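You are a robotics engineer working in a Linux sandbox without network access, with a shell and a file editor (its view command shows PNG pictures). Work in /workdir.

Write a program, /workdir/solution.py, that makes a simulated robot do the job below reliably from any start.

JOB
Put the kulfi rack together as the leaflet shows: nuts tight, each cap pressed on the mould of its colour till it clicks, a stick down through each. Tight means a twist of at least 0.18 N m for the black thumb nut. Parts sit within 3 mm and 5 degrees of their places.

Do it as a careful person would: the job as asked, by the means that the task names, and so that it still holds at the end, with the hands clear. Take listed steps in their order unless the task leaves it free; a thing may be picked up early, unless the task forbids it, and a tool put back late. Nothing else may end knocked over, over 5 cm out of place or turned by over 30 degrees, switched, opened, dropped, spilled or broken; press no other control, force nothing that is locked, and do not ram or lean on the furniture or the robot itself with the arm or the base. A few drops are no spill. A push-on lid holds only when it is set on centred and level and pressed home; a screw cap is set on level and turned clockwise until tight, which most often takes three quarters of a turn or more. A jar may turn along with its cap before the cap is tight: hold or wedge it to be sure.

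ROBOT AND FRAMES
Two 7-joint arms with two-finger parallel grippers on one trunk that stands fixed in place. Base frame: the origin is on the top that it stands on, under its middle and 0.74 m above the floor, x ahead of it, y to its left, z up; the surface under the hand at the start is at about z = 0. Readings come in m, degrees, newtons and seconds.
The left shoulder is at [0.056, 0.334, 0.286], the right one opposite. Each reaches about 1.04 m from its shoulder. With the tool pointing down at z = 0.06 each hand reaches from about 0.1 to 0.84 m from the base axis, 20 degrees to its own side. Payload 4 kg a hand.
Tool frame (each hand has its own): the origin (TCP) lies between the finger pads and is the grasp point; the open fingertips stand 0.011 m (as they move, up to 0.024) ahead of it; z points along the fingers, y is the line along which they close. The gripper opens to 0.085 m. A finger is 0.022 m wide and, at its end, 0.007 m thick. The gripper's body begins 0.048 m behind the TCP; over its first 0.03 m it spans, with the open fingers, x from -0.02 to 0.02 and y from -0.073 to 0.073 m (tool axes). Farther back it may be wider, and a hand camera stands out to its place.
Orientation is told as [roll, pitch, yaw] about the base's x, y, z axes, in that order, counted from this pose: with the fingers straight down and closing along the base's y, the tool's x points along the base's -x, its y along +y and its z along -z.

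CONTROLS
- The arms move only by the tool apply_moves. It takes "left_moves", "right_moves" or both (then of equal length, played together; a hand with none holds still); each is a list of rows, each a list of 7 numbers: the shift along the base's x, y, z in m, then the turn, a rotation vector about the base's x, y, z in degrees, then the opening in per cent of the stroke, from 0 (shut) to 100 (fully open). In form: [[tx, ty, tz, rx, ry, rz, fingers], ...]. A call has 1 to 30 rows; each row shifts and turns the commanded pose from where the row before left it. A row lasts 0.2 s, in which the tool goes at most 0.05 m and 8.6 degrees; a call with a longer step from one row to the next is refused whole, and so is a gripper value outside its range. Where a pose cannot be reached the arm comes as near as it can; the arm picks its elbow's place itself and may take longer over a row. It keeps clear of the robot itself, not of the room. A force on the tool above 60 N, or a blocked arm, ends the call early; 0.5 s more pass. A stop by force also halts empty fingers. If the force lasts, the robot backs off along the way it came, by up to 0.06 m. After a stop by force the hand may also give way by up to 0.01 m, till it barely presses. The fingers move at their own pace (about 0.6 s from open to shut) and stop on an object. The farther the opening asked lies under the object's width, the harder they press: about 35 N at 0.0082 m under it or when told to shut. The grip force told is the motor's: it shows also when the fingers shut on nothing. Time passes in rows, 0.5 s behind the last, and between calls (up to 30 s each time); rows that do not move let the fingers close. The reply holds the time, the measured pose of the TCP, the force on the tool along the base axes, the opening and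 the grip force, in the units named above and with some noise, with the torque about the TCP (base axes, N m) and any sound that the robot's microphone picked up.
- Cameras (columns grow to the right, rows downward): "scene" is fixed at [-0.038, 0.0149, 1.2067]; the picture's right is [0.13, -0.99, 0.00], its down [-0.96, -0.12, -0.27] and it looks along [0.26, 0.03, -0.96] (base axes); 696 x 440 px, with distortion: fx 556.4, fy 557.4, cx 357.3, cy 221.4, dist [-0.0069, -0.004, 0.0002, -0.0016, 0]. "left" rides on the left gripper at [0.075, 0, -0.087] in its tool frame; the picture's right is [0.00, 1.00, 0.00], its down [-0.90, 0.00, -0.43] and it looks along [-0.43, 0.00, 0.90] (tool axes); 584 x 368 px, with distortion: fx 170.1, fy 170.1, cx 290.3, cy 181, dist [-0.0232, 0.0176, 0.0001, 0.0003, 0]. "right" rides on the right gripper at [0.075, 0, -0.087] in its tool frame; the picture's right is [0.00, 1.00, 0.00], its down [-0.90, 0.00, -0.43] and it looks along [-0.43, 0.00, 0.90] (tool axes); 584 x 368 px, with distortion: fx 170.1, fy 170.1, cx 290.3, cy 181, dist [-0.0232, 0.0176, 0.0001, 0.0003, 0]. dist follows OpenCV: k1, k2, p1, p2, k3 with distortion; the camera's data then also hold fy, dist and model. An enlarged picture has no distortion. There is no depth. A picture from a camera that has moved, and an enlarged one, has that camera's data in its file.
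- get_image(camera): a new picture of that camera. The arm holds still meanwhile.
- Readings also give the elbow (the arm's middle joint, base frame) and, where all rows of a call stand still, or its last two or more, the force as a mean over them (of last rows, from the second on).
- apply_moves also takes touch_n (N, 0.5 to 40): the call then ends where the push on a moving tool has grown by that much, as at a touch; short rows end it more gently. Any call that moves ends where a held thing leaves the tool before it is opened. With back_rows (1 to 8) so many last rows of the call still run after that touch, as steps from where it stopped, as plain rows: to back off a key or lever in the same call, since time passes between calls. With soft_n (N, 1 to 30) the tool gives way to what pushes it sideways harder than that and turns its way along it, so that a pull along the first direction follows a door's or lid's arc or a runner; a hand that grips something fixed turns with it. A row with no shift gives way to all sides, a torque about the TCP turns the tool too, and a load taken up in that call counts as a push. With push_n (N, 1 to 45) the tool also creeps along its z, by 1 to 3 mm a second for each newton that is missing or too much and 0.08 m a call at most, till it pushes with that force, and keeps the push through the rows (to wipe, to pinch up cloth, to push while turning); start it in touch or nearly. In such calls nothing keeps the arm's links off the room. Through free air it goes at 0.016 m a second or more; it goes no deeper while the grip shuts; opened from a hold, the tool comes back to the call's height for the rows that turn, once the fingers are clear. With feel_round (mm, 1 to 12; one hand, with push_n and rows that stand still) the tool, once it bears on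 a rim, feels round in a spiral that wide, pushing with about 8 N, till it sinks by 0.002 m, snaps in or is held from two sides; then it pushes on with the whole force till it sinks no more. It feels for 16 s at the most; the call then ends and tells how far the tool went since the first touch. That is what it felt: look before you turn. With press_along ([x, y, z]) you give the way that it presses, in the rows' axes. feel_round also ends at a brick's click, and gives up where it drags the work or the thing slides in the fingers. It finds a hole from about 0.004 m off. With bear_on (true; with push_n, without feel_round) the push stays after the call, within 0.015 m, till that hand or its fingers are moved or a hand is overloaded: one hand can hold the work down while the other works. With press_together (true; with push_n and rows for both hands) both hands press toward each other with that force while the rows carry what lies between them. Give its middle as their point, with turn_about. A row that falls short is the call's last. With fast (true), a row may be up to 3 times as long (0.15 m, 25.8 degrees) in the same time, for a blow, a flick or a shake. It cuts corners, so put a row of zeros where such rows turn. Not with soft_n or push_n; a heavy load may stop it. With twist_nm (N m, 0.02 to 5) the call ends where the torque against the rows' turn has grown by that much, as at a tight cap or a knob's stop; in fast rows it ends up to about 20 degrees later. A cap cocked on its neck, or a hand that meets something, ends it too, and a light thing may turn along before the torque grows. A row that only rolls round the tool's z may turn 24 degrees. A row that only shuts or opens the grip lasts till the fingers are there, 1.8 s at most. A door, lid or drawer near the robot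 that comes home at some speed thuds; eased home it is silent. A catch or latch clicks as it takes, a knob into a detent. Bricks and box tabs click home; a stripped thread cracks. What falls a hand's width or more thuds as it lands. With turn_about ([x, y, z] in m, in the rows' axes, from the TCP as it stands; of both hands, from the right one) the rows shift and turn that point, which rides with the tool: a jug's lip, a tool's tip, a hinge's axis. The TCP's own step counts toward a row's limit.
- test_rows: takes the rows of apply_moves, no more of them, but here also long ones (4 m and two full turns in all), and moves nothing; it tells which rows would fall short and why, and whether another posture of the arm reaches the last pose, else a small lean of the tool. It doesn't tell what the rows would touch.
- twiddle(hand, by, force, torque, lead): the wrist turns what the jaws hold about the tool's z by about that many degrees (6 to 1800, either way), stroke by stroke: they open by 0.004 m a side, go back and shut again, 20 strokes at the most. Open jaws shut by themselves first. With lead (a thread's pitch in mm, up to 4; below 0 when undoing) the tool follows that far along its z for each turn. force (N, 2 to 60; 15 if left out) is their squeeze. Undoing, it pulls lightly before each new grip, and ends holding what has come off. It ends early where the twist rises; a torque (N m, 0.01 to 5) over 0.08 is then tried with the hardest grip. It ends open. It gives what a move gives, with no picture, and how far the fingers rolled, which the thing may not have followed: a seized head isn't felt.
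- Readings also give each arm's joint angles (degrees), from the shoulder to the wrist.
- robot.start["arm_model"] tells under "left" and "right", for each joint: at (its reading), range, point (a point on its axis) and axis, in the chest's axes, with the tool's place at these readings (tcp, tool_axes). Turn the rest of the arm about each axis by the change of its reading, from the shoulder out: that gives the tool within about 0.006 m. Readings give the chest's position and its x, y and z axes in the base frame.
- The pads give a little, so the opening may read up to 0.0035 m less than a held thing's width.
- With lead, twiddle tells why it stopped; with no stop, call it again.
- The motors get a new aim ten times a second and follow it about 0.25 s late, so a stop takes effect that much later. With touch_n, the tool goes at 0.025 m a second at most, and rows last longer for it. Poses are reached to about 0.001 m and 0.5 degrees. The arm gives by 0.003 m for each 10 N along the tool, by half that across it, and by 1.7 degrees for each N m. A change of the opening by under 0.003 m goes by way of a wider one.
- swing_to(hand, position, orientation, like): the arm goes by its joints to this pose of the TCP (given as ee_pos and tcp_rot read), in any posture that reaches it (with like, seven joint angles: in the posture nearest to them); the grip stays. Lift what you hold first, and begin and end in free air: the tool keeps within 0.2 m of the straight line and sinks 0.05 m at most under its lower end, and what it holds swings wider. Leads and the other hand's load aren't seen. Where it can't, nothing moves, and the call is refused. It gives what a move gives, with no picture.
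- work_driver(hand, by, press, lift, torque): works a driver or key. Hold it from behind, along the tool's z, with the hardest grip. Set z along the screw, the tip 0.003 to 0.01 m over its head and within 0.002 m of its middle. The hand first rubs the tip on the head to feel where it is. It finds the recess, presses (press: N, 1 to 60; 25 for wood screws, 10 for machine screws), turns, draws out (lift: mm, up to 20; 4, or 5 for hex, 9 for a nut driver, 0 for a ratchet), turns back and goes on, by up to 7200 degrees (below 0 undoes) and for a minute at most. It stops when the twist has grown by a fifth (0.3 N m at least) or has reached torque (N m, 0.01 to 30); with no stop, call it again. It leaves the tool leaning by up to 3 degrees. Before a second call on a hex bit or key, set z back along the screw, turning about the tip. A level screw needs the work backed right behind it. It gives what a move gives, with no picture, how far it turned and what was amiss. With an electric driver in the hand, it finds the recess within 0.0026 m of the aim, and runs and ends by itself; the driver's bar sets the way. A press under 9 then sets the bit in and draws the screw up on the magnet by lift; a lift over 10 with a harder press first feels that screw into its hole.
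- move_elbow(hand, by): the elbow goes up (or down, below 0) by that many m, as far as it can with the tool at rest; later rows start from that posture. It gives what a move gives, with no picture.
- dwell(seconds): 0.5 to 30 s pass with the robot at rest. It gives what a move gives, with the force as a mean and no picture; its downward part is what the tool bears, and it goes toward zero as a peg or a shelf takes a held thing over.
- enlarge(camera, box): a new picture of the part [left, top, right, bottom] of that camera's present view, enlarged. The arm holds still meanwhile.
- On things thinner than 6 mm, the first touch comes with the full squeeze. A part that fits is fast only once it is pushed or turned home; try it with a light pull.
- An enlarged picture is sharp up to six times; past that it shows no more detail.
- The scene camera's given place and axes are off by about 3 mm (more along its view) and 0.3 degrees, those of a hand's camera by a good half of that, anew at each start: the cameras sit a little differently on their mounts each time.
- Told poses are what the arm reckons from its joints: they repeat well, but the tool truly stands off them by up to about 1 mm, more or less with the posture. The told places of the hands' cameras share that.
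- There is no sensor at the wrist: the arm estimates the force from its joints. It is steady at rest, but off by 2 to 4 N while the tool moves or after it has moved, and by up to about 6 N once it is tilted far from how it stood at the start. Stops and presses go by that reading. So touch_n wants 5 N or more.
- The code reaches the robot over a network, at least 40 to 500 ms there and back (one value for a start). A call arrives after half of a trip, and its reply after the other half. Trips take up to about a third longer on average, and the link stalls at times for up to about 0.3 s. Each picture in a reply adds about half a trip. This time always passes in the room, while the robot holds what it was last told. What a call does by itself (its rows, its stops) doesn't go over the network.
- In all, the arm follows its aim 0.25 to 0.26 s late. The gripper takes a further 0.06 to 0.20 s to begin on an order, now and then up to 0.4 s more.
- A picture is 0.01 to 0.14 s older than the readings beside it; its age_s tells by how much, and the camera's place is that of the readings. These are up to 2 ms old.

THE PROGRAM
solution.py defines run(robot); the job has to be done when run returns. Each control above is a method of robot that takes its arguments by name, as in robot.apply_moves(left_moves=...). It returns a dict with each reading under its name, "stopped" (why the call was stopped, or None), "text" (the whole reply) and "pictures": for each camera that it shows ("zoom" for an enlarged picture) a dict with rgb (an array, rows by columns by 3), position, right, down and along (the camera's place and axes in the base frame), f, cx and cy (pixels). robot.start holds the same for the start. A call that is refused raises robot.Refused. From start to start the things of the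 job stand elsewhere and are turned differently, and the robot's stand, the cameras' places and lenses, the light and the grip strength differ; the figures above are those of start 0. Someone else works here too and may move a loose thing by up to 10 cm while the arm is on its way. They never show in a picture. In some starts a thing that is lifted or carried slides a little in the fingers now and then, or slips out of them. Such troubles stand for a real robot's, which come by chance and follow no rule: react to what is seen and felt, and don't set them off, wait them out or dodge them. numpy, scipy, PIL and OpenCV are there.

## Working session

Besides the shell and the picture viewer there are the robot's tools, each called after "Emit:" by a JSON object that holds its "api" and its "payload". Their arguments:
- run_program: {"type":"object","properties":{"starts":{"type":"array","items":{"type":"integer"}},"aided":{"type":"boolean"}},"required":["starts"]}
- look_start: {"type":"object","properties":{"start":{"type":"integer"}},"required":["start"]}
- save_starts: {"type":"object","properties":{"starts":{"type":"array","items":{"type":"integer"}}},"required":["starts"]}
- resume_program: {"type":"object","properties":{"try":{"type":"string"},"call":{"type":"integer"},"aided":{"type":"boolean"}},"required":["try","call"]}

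Start 0 reads:
t: 0.0
left_ee_pos: [0.4589, 0.2913, 0.2578]
left_tcp_rot: [0.0, 0.0, 0.1]
left_contact_force: [0.0, 0.0, 0.0]
left_ft_torque: [0.0, 0.0, 0.0]
left_width: 0.0853
left_gripper_force: 0.1
left_joint angles: [-41.6, 34.4, -75.4, 96.3, 34.2, 76.6, 140.1]
left_elbow: [0.2272, 0.492, 0.6368]
right_ee_pos: [0.4402, -0.1326, 0.2973]
right_tcp_rot: [0.0, 0.0, 0.0]
right_contact_force: [0.0, 0.0, 0.0]
right_ft_torque: [0.0, 0.0, 0.0]
right_width: 0.0853
right_gripper_force: 0.0
right_joint angles: [0.1, 21.7, -39.2, 86.6, 13.9, 76.6, 139.5]
right_elbow: [0.2122, -0.337, 0.6781]
chest position: [-0.0001, 0.0, 0.2859]
chest axes: [[1.0, 0.0004, 0.0], [-0.0004, 1.0, 0.0], [0.0, 0.0, 1.0]]
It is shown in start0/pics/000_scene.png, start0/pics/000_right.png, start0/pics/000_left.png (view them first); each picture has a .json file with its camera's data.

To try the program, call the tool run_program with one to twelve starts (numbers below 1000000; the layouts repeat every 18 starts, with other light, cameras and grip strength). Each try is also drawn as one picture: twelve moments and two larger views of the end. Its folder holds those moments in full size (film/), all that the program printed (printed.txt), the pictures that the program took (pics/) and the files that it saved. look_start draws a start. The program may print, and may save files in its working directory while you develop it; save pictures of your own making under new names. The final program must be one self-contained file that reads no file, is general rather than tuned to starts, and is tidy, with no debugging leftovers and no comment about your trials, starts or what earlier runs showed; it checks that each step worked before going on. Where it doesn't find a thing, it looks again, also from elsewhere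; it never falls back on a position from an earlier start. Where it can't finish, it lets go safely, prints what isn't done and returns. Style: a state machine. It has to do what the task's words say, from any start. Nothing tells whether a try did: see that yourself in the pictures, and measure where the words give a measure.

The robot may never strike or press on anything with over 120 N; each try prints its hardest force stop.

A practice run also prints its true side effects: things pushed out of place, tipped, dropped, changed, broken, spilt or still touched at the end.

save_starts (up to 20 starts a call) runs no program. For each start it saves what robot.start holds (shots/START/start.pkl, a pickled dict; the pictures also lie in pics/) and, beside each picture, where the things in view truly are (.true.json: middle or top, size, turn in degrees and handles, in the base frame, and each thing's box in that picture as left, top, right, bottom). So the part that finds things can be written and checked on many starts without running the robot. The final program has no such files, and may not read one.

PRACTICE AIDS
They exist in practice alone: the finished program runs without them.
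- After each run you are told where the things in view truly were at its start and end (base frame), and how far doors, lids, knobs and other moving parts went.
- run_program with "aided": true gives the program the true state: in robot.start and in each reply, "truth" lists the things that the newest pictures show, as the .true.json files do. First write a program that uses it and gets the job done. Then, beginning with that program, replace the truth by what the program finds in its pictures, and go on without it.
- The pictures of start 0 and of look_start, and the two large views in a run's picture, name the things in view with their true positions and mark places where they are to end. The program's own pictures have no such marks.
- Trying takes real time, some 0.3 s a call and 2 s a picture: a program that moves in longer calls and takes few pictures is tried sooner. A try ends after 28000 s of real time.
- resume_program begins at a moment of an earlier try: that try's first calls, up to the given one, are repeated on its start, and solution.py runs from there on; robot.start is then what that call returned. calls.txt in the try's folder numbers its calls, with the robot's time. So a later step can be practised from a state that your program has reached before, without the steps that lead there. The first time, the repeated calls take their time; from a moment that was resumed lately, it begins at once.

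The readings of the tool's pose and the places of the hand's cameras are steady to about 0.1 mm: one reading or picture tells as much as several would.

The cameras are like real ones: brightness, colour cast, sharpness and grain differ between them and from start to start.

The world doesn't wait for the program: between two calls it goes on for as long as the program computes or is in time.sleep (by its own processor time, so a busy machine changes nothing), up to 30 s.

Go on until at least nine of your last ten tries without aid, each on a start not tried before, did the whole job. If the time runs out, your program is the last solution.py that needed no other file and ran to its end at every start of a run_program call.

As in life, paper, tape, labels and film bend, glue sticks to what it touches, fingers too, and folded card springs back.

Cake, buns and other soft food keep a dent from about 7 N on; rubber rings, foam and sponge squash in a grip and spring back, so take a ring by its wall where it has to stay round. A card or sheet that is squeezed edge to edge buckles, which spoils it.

```bash
cd /workdir; ls -laR . | head -50; cat start0/pics/*.json; nproc; python3 -c "import cv2, numpy, scipy; print(cv2.__version__, numpy.__version__, scipy.__version__)"
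```

```text
.:
total 16
drwxr-xr-x  4 agent agent 4096 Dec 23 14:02 .
drwxr-xr-x 22 root  root  4096 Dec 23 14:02 ..
drwxr-xr-x  2 agent agent 4096 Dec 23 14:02 pics
drwxr-xr-x  3 agent agent 4096 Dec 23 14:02 start0

./pics:
total 8
drwxr-xr-x 2 agent agent 4096 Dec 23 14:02 .
drwxr-xr-x 4 agent agent 4096 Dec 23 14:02 ..

./start0:
total 12
drwxr-xr-x 3 agent agent 4096 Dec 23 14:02 .
drwxr-xr-x 4 agent agent 4096 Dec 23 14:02 ..
drwxr-xr-x 2 agent agent 4096 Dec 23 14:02 pics

./start0/pics:
total 1032
drwxr-xr-x 2 agent agent   4096 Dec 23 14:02 .
drwxr-xr-x 3 agent agent   4096 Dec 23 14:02 ..
-rw-r--r-- 1 agent agent    273 Jan  1  1970 000_left.json
-rw-r--r-- 1 agent agent 274433 Jan  1  1970 000_left.png
-rw-r--r-- 1 agent agent    270 Jan  1  1970 000_right.json
-rw-r--r-- 1 agent agent 315960 Jan  1  1970 000_right.png
-rw-r--r-- 1 agent agent    276 Jan  1  1970 000_scene.json
-rw-r--r-- 1 agent agent 436554 Jan  1  1970 000_scene.png
{"position": [0.3839, 0.2908, 0.3447], "right": [-0.0014, 1.0, 0.0019], "down": [0.9032, 0.0004, 0.4291], "along": [0.4291, 0.0024, -0.9032], "f": 170.1, "cx": 290.3, "cy": 181.0, "fy": 170.1, "dist": [-0.0232, 0.0176, 0.0001, 0.0003, 0], "model": "radial", "age_s": 0.024}{"position": [0.3667, -0.1319, 0.3843], "right": [-0.0, 1.0, 0.0015], "down": [0.9033, -0.0006, 0.429], "along": [0.429, 0.0013, -0.9033], "f": 170.1, "cx": 290.3, "cy": 181.0, "fy": 170.1, "dist": [-0.0232, 0.0176, 0.0001, 0.0003, 0], "model": "radial", "age_s": 0.051}{"position": [-0.038, 0.0149, 1.2067], "right": [0.1268, -0.9919, 0.0], "down": [-0.9559, -0.1222, -0.267], "along": [0.2648, 0.0339, -0.9637], "f": 556.4, "cx": 357.3, "cy": 221.4, "fy": 557.4, "dist": [-0.0069, -0.004, 0.0002, -0.0016, 0], "model": "radial", "age_s": 0.042}2
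4.12.0 2.3.5 1.16.1
```

View /workdir/start0/pics/000_scene.png

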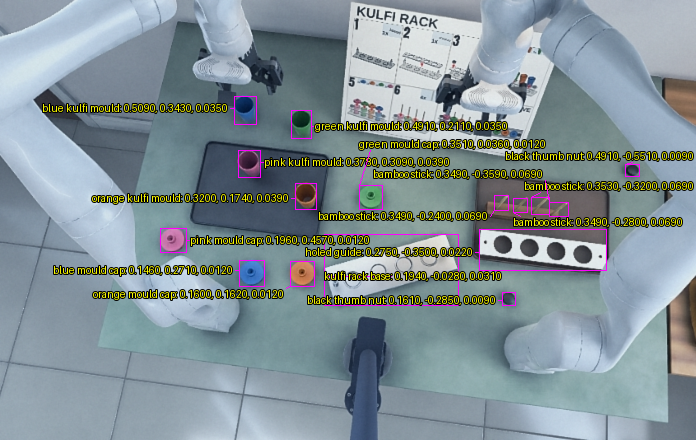

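View /workdir/start0/pics/000_right.png

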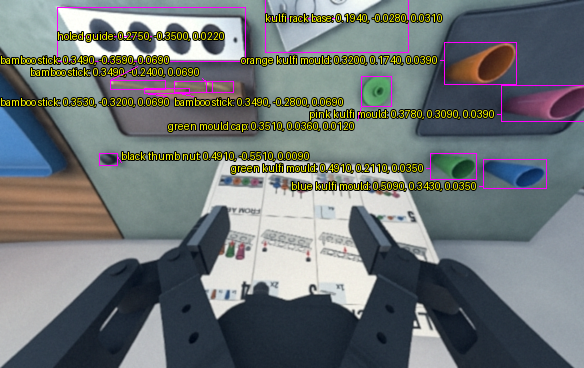

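View /workdir/start0/pics/000_left.png

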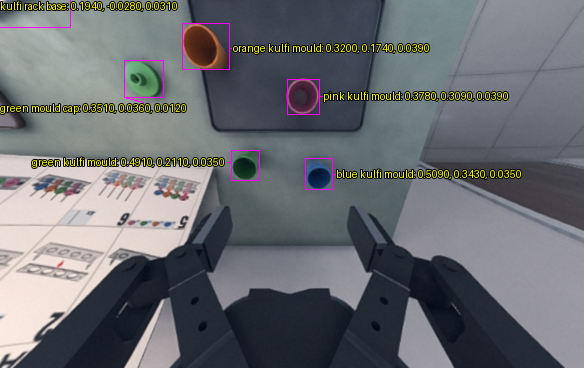

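Emit:
{"api": "save_starts", "payload": {"starts": [0,1,2,3,4,5,6,7,8,9,10,11,12,13,14,15,16,17]}}

```text
shots/0: start.pkl, pics/000_scene.true.json, pics/000_right.true.json, pics/000_left.true.json
shots/1: start.pkl, pics/000_scene.true.json, pics/000_right.true.json, pics/000_left.true.json
shots/2: start.pkl, pics/000_scene.true.json, pics/000_right.true.json, pics/000_left.true.json
shots/3: start.pkl, pics/000_scene.true.json, pics/000_right.true.json, pics/000_left.true.json
shots/4: start.pkl, pics/000_scene.true.json, pics/000_right.true.json, pics/000_left.true.json
shots/5: start.pkl, pics/000_scene.true.json, pics/000_right.true.json, pics/000_left.true.json
shots/6: start.pkl, pics/000_scene.true.json, pics/000_right.true.json, pics/000_left.true.json
shots/7: start.pkl, pics/000_scene.true.json, pics/000_right.true.json, pics/000_left.true.json
shots/8: start.pkl, pics/000_scene.true.json, pics/000_right.true.json, pics/000_left.true.json
shots/9: start.pkl, pics/000_scene.true.json, pics/000_right.true.json, pics/000_left.true.json
shots/10: start.pkl, pics/000_scene.true.json, pics/000_right.true.json, pics/000_left.true.json
shots/11: start.pkl, pics/000_scene.true.json, pics/000_right.true.json, pics/000_left.true.json
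shots/12: start.pkl, pics/000_scene.true.json, pics/000_right.true.json, pics/000_left.true.json
shots/13: start.pkl, pics/000_scene.true.json, pics/000_right.true.json, pics/000_left.true.json
shots/14: start.pkl, pics/000_scene.true.json, pics/000_right.true.json, pics/000_left.true.json
shots/15: start.pkl, pics/000_scene.true.json, pics/000_right.true.json, pics/000_left.true.json
shots/16: start.pkl, pics/000_scene.true.json, pics/000_right.true.json, pics/000_left.true.json
shots/17: start.pkl, pics/000_scene.true.json, pics/000_right.true.json, pics/000_left.true.json
```

Emit:
{"api": "look_start", "payload": {"start": 1}}

```text
t: 0.0
left_ee_pos: [0.4181, 0.1901, 0.2751]
left_tcp_rot: [0.0, -0.1, 0.0]
left_contact_force: [0.0, 0.0, 0.0]
left_ft_torque: [0.0, 0.0, 0.0]
left_width: 0.0853
left_gripper_force: 0.1
left_joint angles: [-5.5, 15.5, -34.1, 97.5, 9.2, 69.7, 149.2]
left_elbow: [0.168, 0.3469, 0.6921]
right_ee_pos: [0.4347, -0.1495, 0.2745]
right_tcp_rot: [-0.1, 0.0, 0.1]
right_contact_force: [0.0, 0.0, 0.0]
right_ft_torque: [0.0, 0.0, 0.0]
right_width: 0.0853
right_gripper_force: 0.0
right_joint angles: [-3.2, 21.3, -40.4, 92.0, 14.4, 72.1, 140.4]
right_elbow: [0.208, -0.345, 0.679]
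chest position: [0.0001, -0.0001, 0.2858]
chest axes: [[1.0, 0.0004, 0.0], [-0.0004, 1.0, 0.0], [0.0, 0.0, 1.0]]
pictures: runs/002_start1/pics/000_scene.png, runs/002_start1/pics/000_right.png, runs/002_start1/pics/000_left.png
```

```bash
cd /workdir; ls -R shots/0; python3 -m json.tool shots/0/pics/000_scene.true.json | tr -d ' \n' | sed 's/{"name/\n{"name/g'; echo; python3 -c "
import pickle
d=pickle.load(open('shots/0/start.pkl','rb'))
for k,v in d.items():
    if k=='pictures':
        for c,p in v.items(): print(c,{kk:(vv if kk!='rgb' else vv.shape) for kk,vv in p.items()})
    else: print(k,':',v)
"
```

```text
shots/0:
pics
start.pkl

shots/0/pics:
000_left.json
000_left.png
000_left.true.json
000_right.json
000_right.png
000_right.true.json
000_scene.json
000_scene.png
000_scene.true.json
{"time_s":0.0,"things":[
{"name":"kulfirackbase","centre":[0.194,-0.028,0.031],"size":[0.28,0.084,0.062],"yaw":-66.0,"tilt":0,"foot_top_z":[0.0,0.063],"box":[324,234,458,305]},
{"name":"holedguide","centre":[0.275,-0.35,0.022],"size":[0.274,0.056,0.004],"yaw":-90.0,"tilt":0,"foot_top_z":[0.02,0.024],"box":[479,229,606,270]},
{"name":"pinkkulfimould","centre":[0.378,0.309,0.039],"size":[0.046,0.045,0.07],"yaw":41.0,"tilt":0,"foot_top_z":[0.004,0.074],"box":[238,150,260,177]},
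{"name":"bamboostick","centre":[0.349,-0.24,0.069],"size":[0.005,0.005,0.13],"yaw":-90.0,"tilt":2,"foot_top_z":[0.004,0.134],"box":[494,195,508,210]},
{"name":"greenkulfimould","centre":[0.491,0.211,0.035],"size":[0.046,0.045,0.07],"yaw":-60.0,"tilt":0,"foot_top_z":[0.0,0.07],"box":[291,110,311,138]},
{"name":"bamboostick","centre":[0.349,-0.28,0.069],"size":[0.005,0.005,0.13],"yaw":-90.0,"tilt":2,"foot_top_z":[0.004,0.134],"box":[513,198,527,212]},
{"name":"orangekulfimould","centre":[0.32,0.174,0.039],"size":[0.046,0.045,0.07],"yaw":-134.0,"tilt":0,"foot_top_z":[0.004,0.074],"box":[295,183,316,209]},
{"name":"bamboostick","centre":[0.353,-0.32,0.069],"size":[0.005,0.005,0.13],"yaw":-90.0,"tilt":2,"foot_top_z":[0.004,0.134],"box":[531,197,549,214]},
{"name":"bluekulfimould","centre":[0.509,0.343,0.035],"size":[0.046,0.045,0.07],"yaw":102.0,"tilt":0,"foot_top_z":[0.0,0.07],"box":[234,96,256,124]},
{"name":"bamboostick","centre":[0.349,-0.359,0.069],"size":[0.005,0.005,0.13],"yaw":-90.0,"tilt":2,"foot_top_z":[0.004,0.134],"box":[549,202,568,216]},
{"name":"blackthumbnut","centre":[0.491,-0.551,0.009],"size":[0.026,0.026,0.018],"yaw":94.0,"tilt":0,"foot_top_z":[0.0,0.018],"box":[625,164,639,176]},
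{"name":"blackthumbnut","centre":[0.161,-0.285,0.009],"size":[0.026,0.026,0.018],"yaw":-124.0,"tilt":0,"foot_top_z":[0.0,0.018],"box":[502,292,515,305]},
{"name":"pinkmouldcap","centre":[0.196,0.457,0.012],"size":[0.053,0.052,0.024],"yaw":95.0,"tilt":0,"foot_top_z":[0.0,0.024],"box":[160,228,186,252]},
{"name":"greenmouldcap","centre":[0.351,0.036,0.012],"size":[0.053,0.052,0.024],"yaw":-75.0,"tilt":0,"foot_top_z":[0.0,0.024],"box":[359,185,382,209]},
{"name":"orangemouldcap","centre":[0.16,0.162,0.012],"size":[0.053,0.052,0.024],"yaw":-177.0,"tilt":0,"foot_top_z":[0.0,0.024],"box":[290,261,314,286]},
{"name":"bluemouldcap","centre":[0.146,0.271,0.012],"size":[0.053,0.052,0.024],"yaw":78.0,"tilt":0,"foot_top_z":[0.0,0.024],"box":[239,260,264,286]}]}
stopped : None
text : t: 0.0
left_ee_pos: [0.4589, 0.2913, 0.2578]
left_tcp_rot: [0.0, 0.0, 0.1]
left_contact_force: [0.0, 0.0, 0.0]
left_ft_torque: [0.0, 0.0, 0.0]
left_width: 0.0853
left_gripper_force: 0.1
left_joint angles: [-41.6, 34.4, -75.4, 96.3, 34.2, 76.6, 140.1]
left_elbow: [0.2272, 0.492, 0.6368]
right_ee_pos: [0.4402, -0.1326, 0.2973]
right_tcp_rot: [0.0, 0.0, 0.0]
right_contact_force: [0.0, 0.0, 0.0]
right_ft_torque: [0.0, 0.0, 0.0]
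right_width: 0.0853
right_gripper_force: 0.0
right_joint angles: [0.1, 21.7, -39.2, 86.6, 13.9, 76.6, 139.5]
right_elbow: [0.2122, -0.337, 0.6781]
chest position: [-0.0001, 0.0, 0.2859]
chest axes: [[1.0, 0.0004, 0.0], [-0.0004, 1.0, 0.0], [0.0, 0.0, 1.0]]
t : 0.0
left_ee_pos : [0.4589, 0.2913, 0.2578]
left_tcp_rot : [0.0, 0.0, 0.1]
left_contact_force : [0.0, 0.0, 0.0]
left_ft_torque : [0.0, 0.0, 0.0]
left_width : 0.0853
left_gripper_force : 0.1
left_joint angles : [-41.6, 34.4, -75.4, 96.3, 34.2, 76.6, 140.1]
left_elbow : [0.2272, 0.492, 0.6368]
right_ee_pos : [0.4402, -0.1326, 0.2973]
right_tcp_rot : [0.0, 0.0, 0.0]
right_contact_force : [0.0, 0.0, 0.0]
right_ft_torque : [0.0, 0.0, 0.0]
right_width : 0.0853
right_gripper_force : 0.0
right_joint angles : [0.1, 21.7, -39.2, 86.6, 13.9, 76.6, 139.5]
right_elbow : [0.2122, -0.337, 0.6781]
chest position : [-0.0001, 0.0, 0.2859]
chest axes : [[1.0, 0.0004, 0.0], [-0.0004, 1.0, 0.0], [0.0, 0.0, 1.0]]
scene {'position': array([-0.038 ,  0.0149,  1.2067]), 'right': array([ 0.1268, -0.9919,  0.    ]), 'down': array([-0.9559, -0.1222, -0.267 ]), 'along': array([ 0.2648,  0.0339, -0.9637]), 'f': 556.4, 'cx': 357.3, 'cy': 221.4, 'fy': 557.4, 'dist': array([-0.0069, -0.004 ,  0.0002, -0.0016,  0.    ]), 'model': 'radial', 'age_s': 0.042, 'rgb': (440, 696, 3)}
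right {'position': array([ 0.3667, -0.1319,  0.3843]), 'right': array([-0.    ,  1.    ,  0.0015]), 'down': array([ 9.033e-01, -6.000e-04,  4.290e-01]), 'along': array([ 0.429 ,  0.0013, -0.9033]), 'f': 170.1, 'cx': 290.3, 'cy': 181.0, 'fy': 170.1, 'dist': array([-0.0232,  0.0176,  0.0001,  0.0003,  0.    ]), 'model': 'radial', 'age_s': 0.051, 'rgb': (368, 584, 3)}
left {'position': array([0.3839, 0.2908, 0.3447]), 'right': array([-0.0014,  1.    ,  0.0019]), 'down': array([9.032e-01, 4.000e-04, 4.291e-01]), 'along': array([ 0.4291,  0.0024, -0.9032]), 'f': 170.1, 'cx': 290.3, 'cy': 181.0, 'fy': 170.1, 'dist': array([-0.0232,  0.0176,  0.0001,  0.0003,  0.    ]), 'model': 'radial', 'age_s': 0.024, 'rgb': (368, 584, 3)}
arm_model : {'left': {'at': [-41.57, 34.37, -75.39, 96.26, 34.18, 76.64, 140.07], 'range': [[-175.0, 175.0], [-126.0, 126.0], [-175.0, 175.0], [2.0, 145.0], [-175.0, 175.0], [-117.0, 117.0], [-175.0, 175.0]], 'point': [[0.06, 0.33, -0.1283], [0.0564, 0.334, 0.0], [0.1411, 0.4176, 0.1737], [0.2272, 0.4918, 0.3508], [0.3801, 0.3573, 0.3061], [0.4591, 0.2912, 0.2816], [0.459, 0.2911, 0.1141]], 'axis': [[0.0, 0.0, -1.0], [-0.6635, 0.7482, 0.0], [0.4223, 0.3745, 0.8255], [0.4303, 0.7187, -0.5462], [0.747, -0.6232, -0.2315], [0.6407, 0.7678, 0.0004], [-0.0001, 0.0006, -1.0]], 'slides': [False, False, False, False, False, False, False], 'tcp': [0.459, 0.2912, -0.0279], 'tool_axes': [[-1.0, -0.0016, 0.0001], [-0.0016, 1.0, 0.0006], [-0.0001, 0.0006, -1.0]]}, 'right': {'at': [0.06, 21.7, -39.22, 86.64, 13.89, 76.61, 139.48], 'range': [[-175.0, 175.0], [-126.0, 126.0], [-175.0, 175.0], [2.0, 145.0], [-175.0, 175.0], [-117.0, 117.0], [-175.0, 175.0]], 'point': [[0.06, -0.33, -0.1283], [0.06, -0.3354, 0.0], [0.1378, -0.3417, 0.1955], [0.2119, -0.3366, 0.3925], [0.3622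, -0.2, 0.3457], [0.4405, -0.1329, 0.3212], [0.4403, -0.1327, 0.1537]], 'axis': [[0.0, 0.0, 1.0], [-0.0011, 1.0, 0.0], [-0.3698, -0.0004, -0.9291], [-0.5883, 0.7741, 0.2338], [-0.7396, -0.632, 0.2316], [-0.6496, 0.7603, 0.0003], [0.0002, -0.0002, 1.0]], 'slides': [False, False, False, False, False, False, False], 'tcp': [0.4403, -0.1327, 0.0117], 'tool_axes': [[-1.0, 0.0001, 0.0002], [0.0001, 1.0, 0.0002], [-0.0002, 0.0002, -1.0]]}}
```

View /workdir/runs/002_start1/pics/000_scene.png

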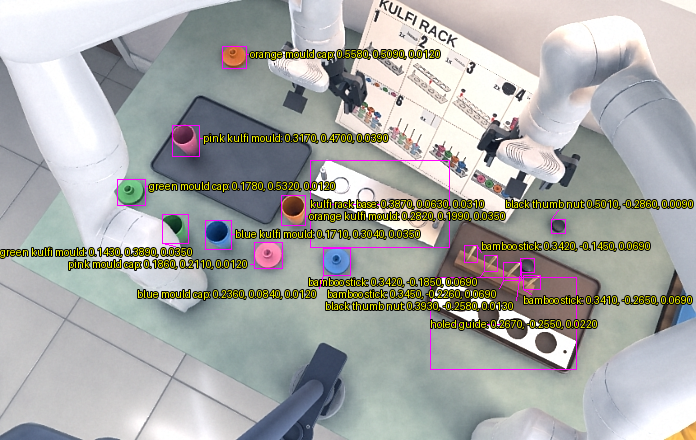

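```bash
cd /workdir; mkdir -p dev; cat > dev/mont.py <<'E'
import pickle,numpy as np
from PIL import Image, ImageDraw
for g in range(3):
    W=Image.new('RGB',(696*2,440*3))
    for i in range(6):
        s=g*6+i
        d=pickle.load(open(f'shots/{s}/start.pkl','rb'))
        im=Image.fromarray(d['pictures']['scene']['rgb']); ImageDraw.Draw(im).text((5,5),str(s),fill='red')
        W.paste(im,((i%2)*696,(i//2)*440))
        p=d['pictures']['scene']; print(s,p['position'],p['along'],p['f'],p['rgb'].shape, d['pictures']['left']['f'],d['pictures']['right']['f'],d['pictures']['left']['rgb'].shape,d['left_ee_pos'],d['right_ee_pos'])
    W.save(f'dev/m{g}.png')
E
python3 dev/mont.py
python3 - <<'E'
import json
for s in range(18):
    T={}
    for c in ['scene','left','right']:
        for t in json.load(open(f'/workdir/shots/{s}/pics/000_{c}.true.json'))['things']:
            T[(t['name'],tuple(t['centre']))]=t
    print(s,len(T),' | '.join(f"{t['name'].replace('kulfi ','').replace('mould cap','cap').replace('black thumb ','').replace('bamboo ','')} {t['centre'][0]:.2f},{t['centre'][1]:.2f}"+(f" y{t['yaw']:.0f} {t['size']}" if 'base' in t['name'] or 'guide' in t['name'] else '') for t in T.values()))
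E
```

```text
0 [-0.038   0.0149  1.2067] [ 0.2648  0.0339 -0.9637] 556.4 (440, 696, 3) 170.1 170.1 (368, 584, 3) [0.4589, 0.2913, 0.2578] [0.4402, -0.1326, 0.2973]
1 [-0.0246 -0.0915  1.1204] [ 0.3017  0.1503 -0.9415] 581.8 (440, 696, 3) 170.1 170.1 (368, 584, 3) [0.4181, 0.1901, 0.2751] [0.4347, -0.1495, 0.2745]
2 [-0.1106 -0.039   1.0872] [ 0.3463 -0.0296 -0.9377] 572.2 (440, 696, 3) 170.1 170.1 (368, 584, 3) [0.455, 0.066, 0.2601] [0.4714, -0.2715, 0.2698]
3 [-0.1373  1.3959  0.9731] [ 0.2606 -0.7563 -0.6   ] 594.8 (440, 696, 3) 170.1 170.1 (368, 584, 3) [0.4073, 0.4764, 0.3139] [0.3737, 0.0449, 0.275]
4 [-0.0202 -0.2534  1.1807] [ 0.2657  0.1433 -0.9533] 500.3 (440, 696, 3) 170.1 170.1 (368, 584, 3) [0.5372, 0.0828, 0.2881] [0.4705, -0.4137, 0.3344]
5 [-0.0535 -0.006   1.1155] [ 0.3502  0.0234 -0.9364] 594.8 (440, 696, 3) 170.1 170.1 (368, 584, 3) [0.4305, 0.1611, 0.2976] [0.4697, -0.2734, 0.2715]
6 [-0.121   0.0854  1.109 ] [ 0.2747 -0.1146 -0.9547] 541.5 (440, 696, 3) 170.1 170.1 (368, 584, 3) [0.4771, 0.2608, 0.2545] [0.4538, -0.0778, 0.2179]
7 [ 0.0268 -0.0624  1.1323] [ 0.2502 -0.0157 -0.9681] 594.8 (440, 696, 3) 170.1 170.1 (368, 584, 3) [0.3632, 0.098, 0.3482] [0.4783, -0.2583, 0.3061]
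8 [-0.1503  0.0407  1.1475] [ 0.2936 -0.0878 -0.9519] 454.9 (440, 696, 3) 170.1 170.1 (368, 584, 3) [0.3764, -0.0045, 0.2543] [0.2811, -0.751, 0.2497]
9 [-0.025  -0.2591  1.0964] [ 0.2658  0.2447 -0.9324] 582.0 (440, 696, 3) 170.1 170.1 (368, 584, 3) [0.541, 0.0474, 0.2901] [0.4348, -0.3263, 0.2794]
10 [-0.0062 -0.6873  0.9489] [ 0.1897  0.4945 -0.8482] 480.9 (440, 696, 3) 170.1 170.1 (368, 584, 3) [0.445, 0.1152, 0.2706] [0.3434, -0.1537, 0.3339]
11 [-0.2526 -0.4249  1.4233] [ 0.2823  0.2452 -0.9275] 594.8 (440, 696, 3) 170.1 170.1 (368, 584, 3) [0.4575, 0.0491, 0.2182] [0.4363, -0.3973, 0.2431]
12 [-0.0398 -0.027   1.1169] [ 0.2978  0.0356 -0.954 ] 579.2 (440, 696, 3) 170.1 170.1 (368, 584, 3) [0.4656, 0.2804, 0.2949] [0.4316, -0.1579, 0.2922]
13 [-0.0734  0.0535  1.1673] [ 0.2554 -0.0593 -0.965 ] 522.7 (440, 696, 3) 170.1 170.1 (368, 584, 3) [0.4437, 0.1214, 0.2821] [0.397, -0.2321, 0.3345]
14 [-0.0703 -0.3281  1.1098] [ 0.2895  0.2622 -0.9205] 493.4 (440, 696, 3) 170.1 170.1 (368, 584, 3) [0.5366, 0.0864, 0.302] [0.4296, -0.3337, 0.3204]
15 [0.0331 0.1286 1.1446] [ 0.2299 -0.1338 -0.964 ] 501.5 (440, 696, 3) 170.1 170.1 (368, 584, 3) [0.4412, 0.1287, 0.3078] [0.482, -0.252, 0.3004]
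16 [ 0.0033 -0.0258  1.192 ] [ 0.2749 -0.0495 -0.9602] 594.8 (440, 696, 3) 170.1 170.1 (368, 584, 3) [0.4241, 0.1771, 0.3049] [0.473, -0.2679, 0.2465]
17 [-0.4939 -1.1295  0.9027] [ 0.4779  0.6672 -0.5713] 594.8 (440, 696, 3) 170.1 170.1 (368, 584, 3) [0.3734, -0.0478, 0.2589] [0.4829, -0.5766, 0.2649]
0 16 rack base 0.19,-0.03 y-66 [0.28, 0.084, 0.062] | holed guide 0.28,-0.35 y-90 [0.274, 0.056, 0.004] | pink mould 0.38,0.31 | stick 0.35,-0.24 | green mould 0.49,0.21 | stick 0.35,-0.28 | orange mould 0.32,0.17 | stick 0.35,-0.32 | blue mould 0.51,0.34 | stick 0.35,-0.36 | nut 0.49,-0.55 | nut 0.16,-0.28 | pink cap 0.20,0.46 | green cap 0.35,0.04 | orange cap 0.16,0.16 | blue cap 0.15,0.27
1 16 rack base 0.39,0.06 y92 [0.28, 0.084, 0.062] | holed guide 0.27,-0.26 y-90 [0.274, 0.056, 0.004] | pink mould 0.32,0.47 | stick 0.34,-0.14 | green mould 0.14,0.39 | stick 0.34,-0.18 | orange mould 0.28,0.20 | stick 0.34,-0.23 | blue mould 0.17,0.30 | stick 0.34,-0.27 | nut 0.39,-0.26 | nut 0.50,-0.29 | pink cap 0.19,0.21 | green cap 0.18,0.53 | orange cap 0.56,0.51 | blue cap 0.24,0.08
2 16 rack base 0.30,-0.08 y-93 [0.28, 0.084, 0.062] | holed guide 0.21,-0.40 y-95 [0.274, 0.056, 0.004] | pink mould 0.35,0.24 | stick 0.30,-0.29 | green mould 0.46,0.18 | stick 0.29,-0.34 | orange mould 0.20,-0.02 | stick 0.29,-0.38 | blue mould 0.11,0.13 | stick 0.29,-0.41 | nut 0.29,-0.53 | nut 0.46,-0.49 | pink cap 0.07,0.22 | green cap 0.24,0.20 | orange cap 0.24,0.42 | blue cap 0.55,0.27
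3 16 rack base 0.33,0.22 y-77 [0.28, 0.084, 0.062] | holed guide 0.23,-0.10 y-90 [0.274, 0.056, 0.004] | pink mould 0.12,0.43 | stick 0.30,0.01 | green mould 0.45,0.53 | stick 0.30,-0.03 | orange mould 0.16,0.24 | stick 0.30,-0.07 | blue mould 0.21,0.53 | stick 0.30,-0.11 | nut 0.45,-0.10 | nut 0.43,-0.25 | pink cap 0.44,0.74 | green cap 0.20,0.35 | orange cap 0.33,0.49 | blue cap 0.07,0.64
4 16 rack base 0.15,-0.12 y-91 [0.28, 0.084, 0.062] | holed guide 0.23,-0.44 y-92 [0.274, 0.056, 0.004] | pink mould 0.17,0.17 | stick 0.31,-0.33 | green mould 0.25,0.17 | stick 0.31,-0.37 | orange mould 0.44,0.18 | stick 0.31,-0.41 | blue mould 0.24,0.24 | stick 0.30,-0.45 | nut 0.33,-0.56 | nut 0.30,-0.64 | pink cap 0.42,0.32 | green cap 0.32,-0.14 | orange cap 0.23,0.40 | blue cap 0.25,0.01
5 16 rack base 0.31,0.08 y-180 [0.28, 0.084, 0.062] | holed guide 0.28,-0.36 y-86 [0.274, 0.056, 0.004] | pink mould 0.50,0.24 | stick 0.34,-0.24 | green mould 0.13,0.20 | stick 0.34,-0.28 | orange mould 0.40,-0.07 | stick 0.35,-0.32 | blue mould 0.50,0.34 | stick 0.35,-0.36 | nut 0.27,-0.16 | nut 0.41,-0.36 | pink cap 0.34,0.39 | green cap 0.17,0.36 | orange cap 0.35,0.51 | blue cap 0.20,-0.05
6 16 rack base 0.28,-0.08 y-87 [0.28, 0.084, 0.062] | holed guide 0.17,-0.39 y-93 [0.274, 0.056, 0.004] | pink mould -0.00,0.18 | stick 0.25,-0.28 | green mould 0.22,0.11 | stick 0.25,-0.32 | orange mould 0.22,0.29 | stick 0.25,-0.36 | blue mould 0.18,-0.14 | stick 0.25,-0.40 | nut 0.31,-0.39 | nut 0.30,-0.32 | pink cap 0.29,0.45 | green cap 0.37,0.24 | orange cap 0.09,0.07 | blue cap 0.18,0.21
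7 16 rack base 0.37,-0.13 y-75 [0.28, 0.084, 0.062] | holed guide 0.28,-0.45 y-90 [0.274, 0.056, 0.004] | pink mould 0.28,0.12 | stick 0.35,-0.34 | green mould 0.11,0.15 | stick 0.35,-0.38 | orange mould 0.41,0.29 | stick 0.35,-0.42 | blue mould 0.25,-0.02 | stick 0.35,-0.46 | nut 0.19,-0.36 | nut 0.56,-0.46 | pink cap 0.29,0.22 | green cap 0.42,0.40 | orange cap 0.29,0.29 | blue cap 0.21,0.34
8 16 rack base 0.36,-0.12 y-91 [0.28, 0.084, 0.062] | holed guide 0.27,-0.46 y-87 [0.274, 0.056, 0.004] | pink mould 0.46,0.27 | stick 0.34,-0.35 | green mould 0.41,0.09 | stick 0.34,-0.39 | orange mould 0.24,-0.11 | stick 0.35,-0.43 | blue mould 0.47,0.19 | stick 0.35,-0.47 | nut 0.57,-0.52 | nut 0.42,-0.52 | pink cap 0.29,0.22 | green cap 0.29,0.13 | orange cap 0.20,0.38 | blue cap 0.11,0.22
9 16 rack base 0.35,-0.04 y-89 [0.28, 0.084, 0.062] | holed guide 0.28,-0.35 y-90 [0.274, 0.056, 0.004] | pink mould 0.28,0.50 | stick 0.35,-0.24 | green mould 0.17,0.41 | stick 0.35,-0.28 | orange mould 0.16,0.17 | stick 0.35,-0.32 | blue mould 0.42,0.34 | stick 0.35,-0.36 | nut 0.49,-0.35 | nut 0.42,-0.25 | pink cap 0.24,0.07 | green cap 0.12,0.25 | orange cap 0.28,0.19 | blue cap 0.20,-0.08
10 16 rack base 0.39,-0.14 y-96 [0.28, 0.084, 0.062] | holed guide 0.28,-0.45 y-90 [0.274, 0.056, 0.004] | pink mould 0.22,-0.04 | stick 0.35,-0.34 | green mould 0.39,0.06 | stick 0.35,-0.38 | orange mould 0.46,0.31 | stick 0.35,-0.42 | blue mould 0.49,0.20 | stick 0.35,-0.46 | nut 0.40,-0.41 | nut 0.50,-0.43 | pink cap 0.32,0.15 | green cap 0.25,-0.23 | orange cap 0.08,0.10 | blue cap 0.16,0.30
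11 16 rack base 0.28,-0.14 y-93 [0.28, 0.084, 0.062] | holed guide 0.18,-0.45 y-89 [0.274, 0.056, 0.004] | pink mould 0.10,-0.11 | stick 0.26,-0.34 | green mould 0.36,0.17 | stick 0.26,-0.38 | orange mould 0.04,0.14 | stick 0.26,-0.42 | blue mould 0.38,0.31 | stick 0.26,-0.46 | nut 0.30,-0.37 | nut 0.03,-0.40 | pink cap 0.18,0.18 | green cap 0.16,0.40 | orange cap 0.19,0.29 | blue cap 0.22,0.10
12 16 rack base 0.35,-0.03 y-91 [0.28, 0.084, 0.062] | holed guide 0.28,-0.35 y-92 [0.274, 0.056, 0.004] | pink mould 0.10,0.22 | stick 0.36,-0.24 | green mould 0.36,0.51 | stick 0.36,-0.28 | orange mould 0.28,0.32 | stick 0.36,-0.32 | blue mould 0.27,0.10 | stick 0.36,-0.36 | nut 0.27,-0.15 | nut 0.20,-0.39 | pink cap 0.30,0.24 | green cap 0.51,0.24 | orange cap 0.59,0.39 | blue cap 0.19,0.27
13 16 rack base 0.36,-0.13 y-90 [0.28, 0.084, 0.062] | holed guide 0.28,-0.45 y-90 [0.274, 0.056, 0.004] | pink mould 0.26,-0.07 | stick 0.35,-0.34 | green mould 0.55,0.29 | stick 0.35,-0.38 | orange mould 0.42,0.06 | stick 0.35,-0.42 | blue mould 0.31,0.28 | stick 0.35,-0.46 | nut 0.27,-0.25 | nut 0.46,-0.67 | pink cap 0.12,0.13 | green cap 0.21,0.01 | orange cap 0.30,0.10 | blue cap 0.19,0.36
14 16 rack base 0.40,-0.14 y-89 [0.28, 0.084, 0.062] | holed guide 0.28,-0.45 y-90 [0.274, 0.056, 0.004] | pink mould 0.29,0.17 | stick 0.35,-0.34 | green mould 0.40,0.39 | stick 0.35,-0.38 | orange mould 0.14,0.21 | stick 0.35,-0.42 | blue mould 0.38,0.15 | stick 0.35,-0.46 | nut 0.50,-0.49 | nut 0.48,-0.38 | pink cap 0.28,-0.09 | green cap 0.17,-0.24 | orange cap 0.10,0.12 | blue cap 0.27,0.39
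15 16 rack base 0.33,-0.09 y-99 [0.28, 0.084, 0.062] | holed guide 0.24,-0.40 y-92 [0.274, 0.056, 0.004] | pink mould 0.24,0.25 | stick 0.32,-0.30 | green mould 0.30,0.45 | stick 0.31,-0.34 | orange mould 0.45,0.24 | stick 0.32,-0.38 | blue mould 0.37,0.32 | stick 0.31,-0.42 | nut 0.44,-0.40 | nut 0.14,-0.36 | pink cap 0.07,0.23 | green cap 0.09,-0.18 | orange cap 0.15,0.39 | blue cap 0.18,0.04
16 16 rack base 0.30,-0.11 y-129 [0.28, 0.084, 0.062] | holed guide 0.28,-0.44 y-89 [0.274, 0.056, 0.004] | pink mould 0.42,0.08 | stick 0.35,-0.33 | green mould 0.23,0.34 | stick 0.35,-0.37 | orange mould 0.51,0.29 | stick 0.35,-0.41 | blue mould 0.35,0.31 | stick 0.35,-0.45 | nut 0.14,-0.31 | nut 0.46,-0.66 | pink cap 0.50,0.18 | green cap 0.28,0.13 | orange cap 0.19,0.09 | blue cap 0.39,0.39
17 16 rack base 0.27,-0.17 y121 [0.28, 0.084, 0.062] | holed guide 0.23,-0.50 y-90 [0.274, 0.056, 0.004] | pink mould 0.46,0.09 | stick 0.30,-0.39 | green mould 0.23,0.25 | stick 0.30,-0.43 | orange mould 0.13,0.14 | stick 0.30,-0.47 | blue mould 0.32,0.23 | stick 0.30,-0.51 | nut 0.44,-0.52 | nut 0.36,-0.46 | pink cap 0.04,0.21 | green cap 0.27,0.02 | orange cap 0.45,0.17 | blue cap 0.29,0.14
```

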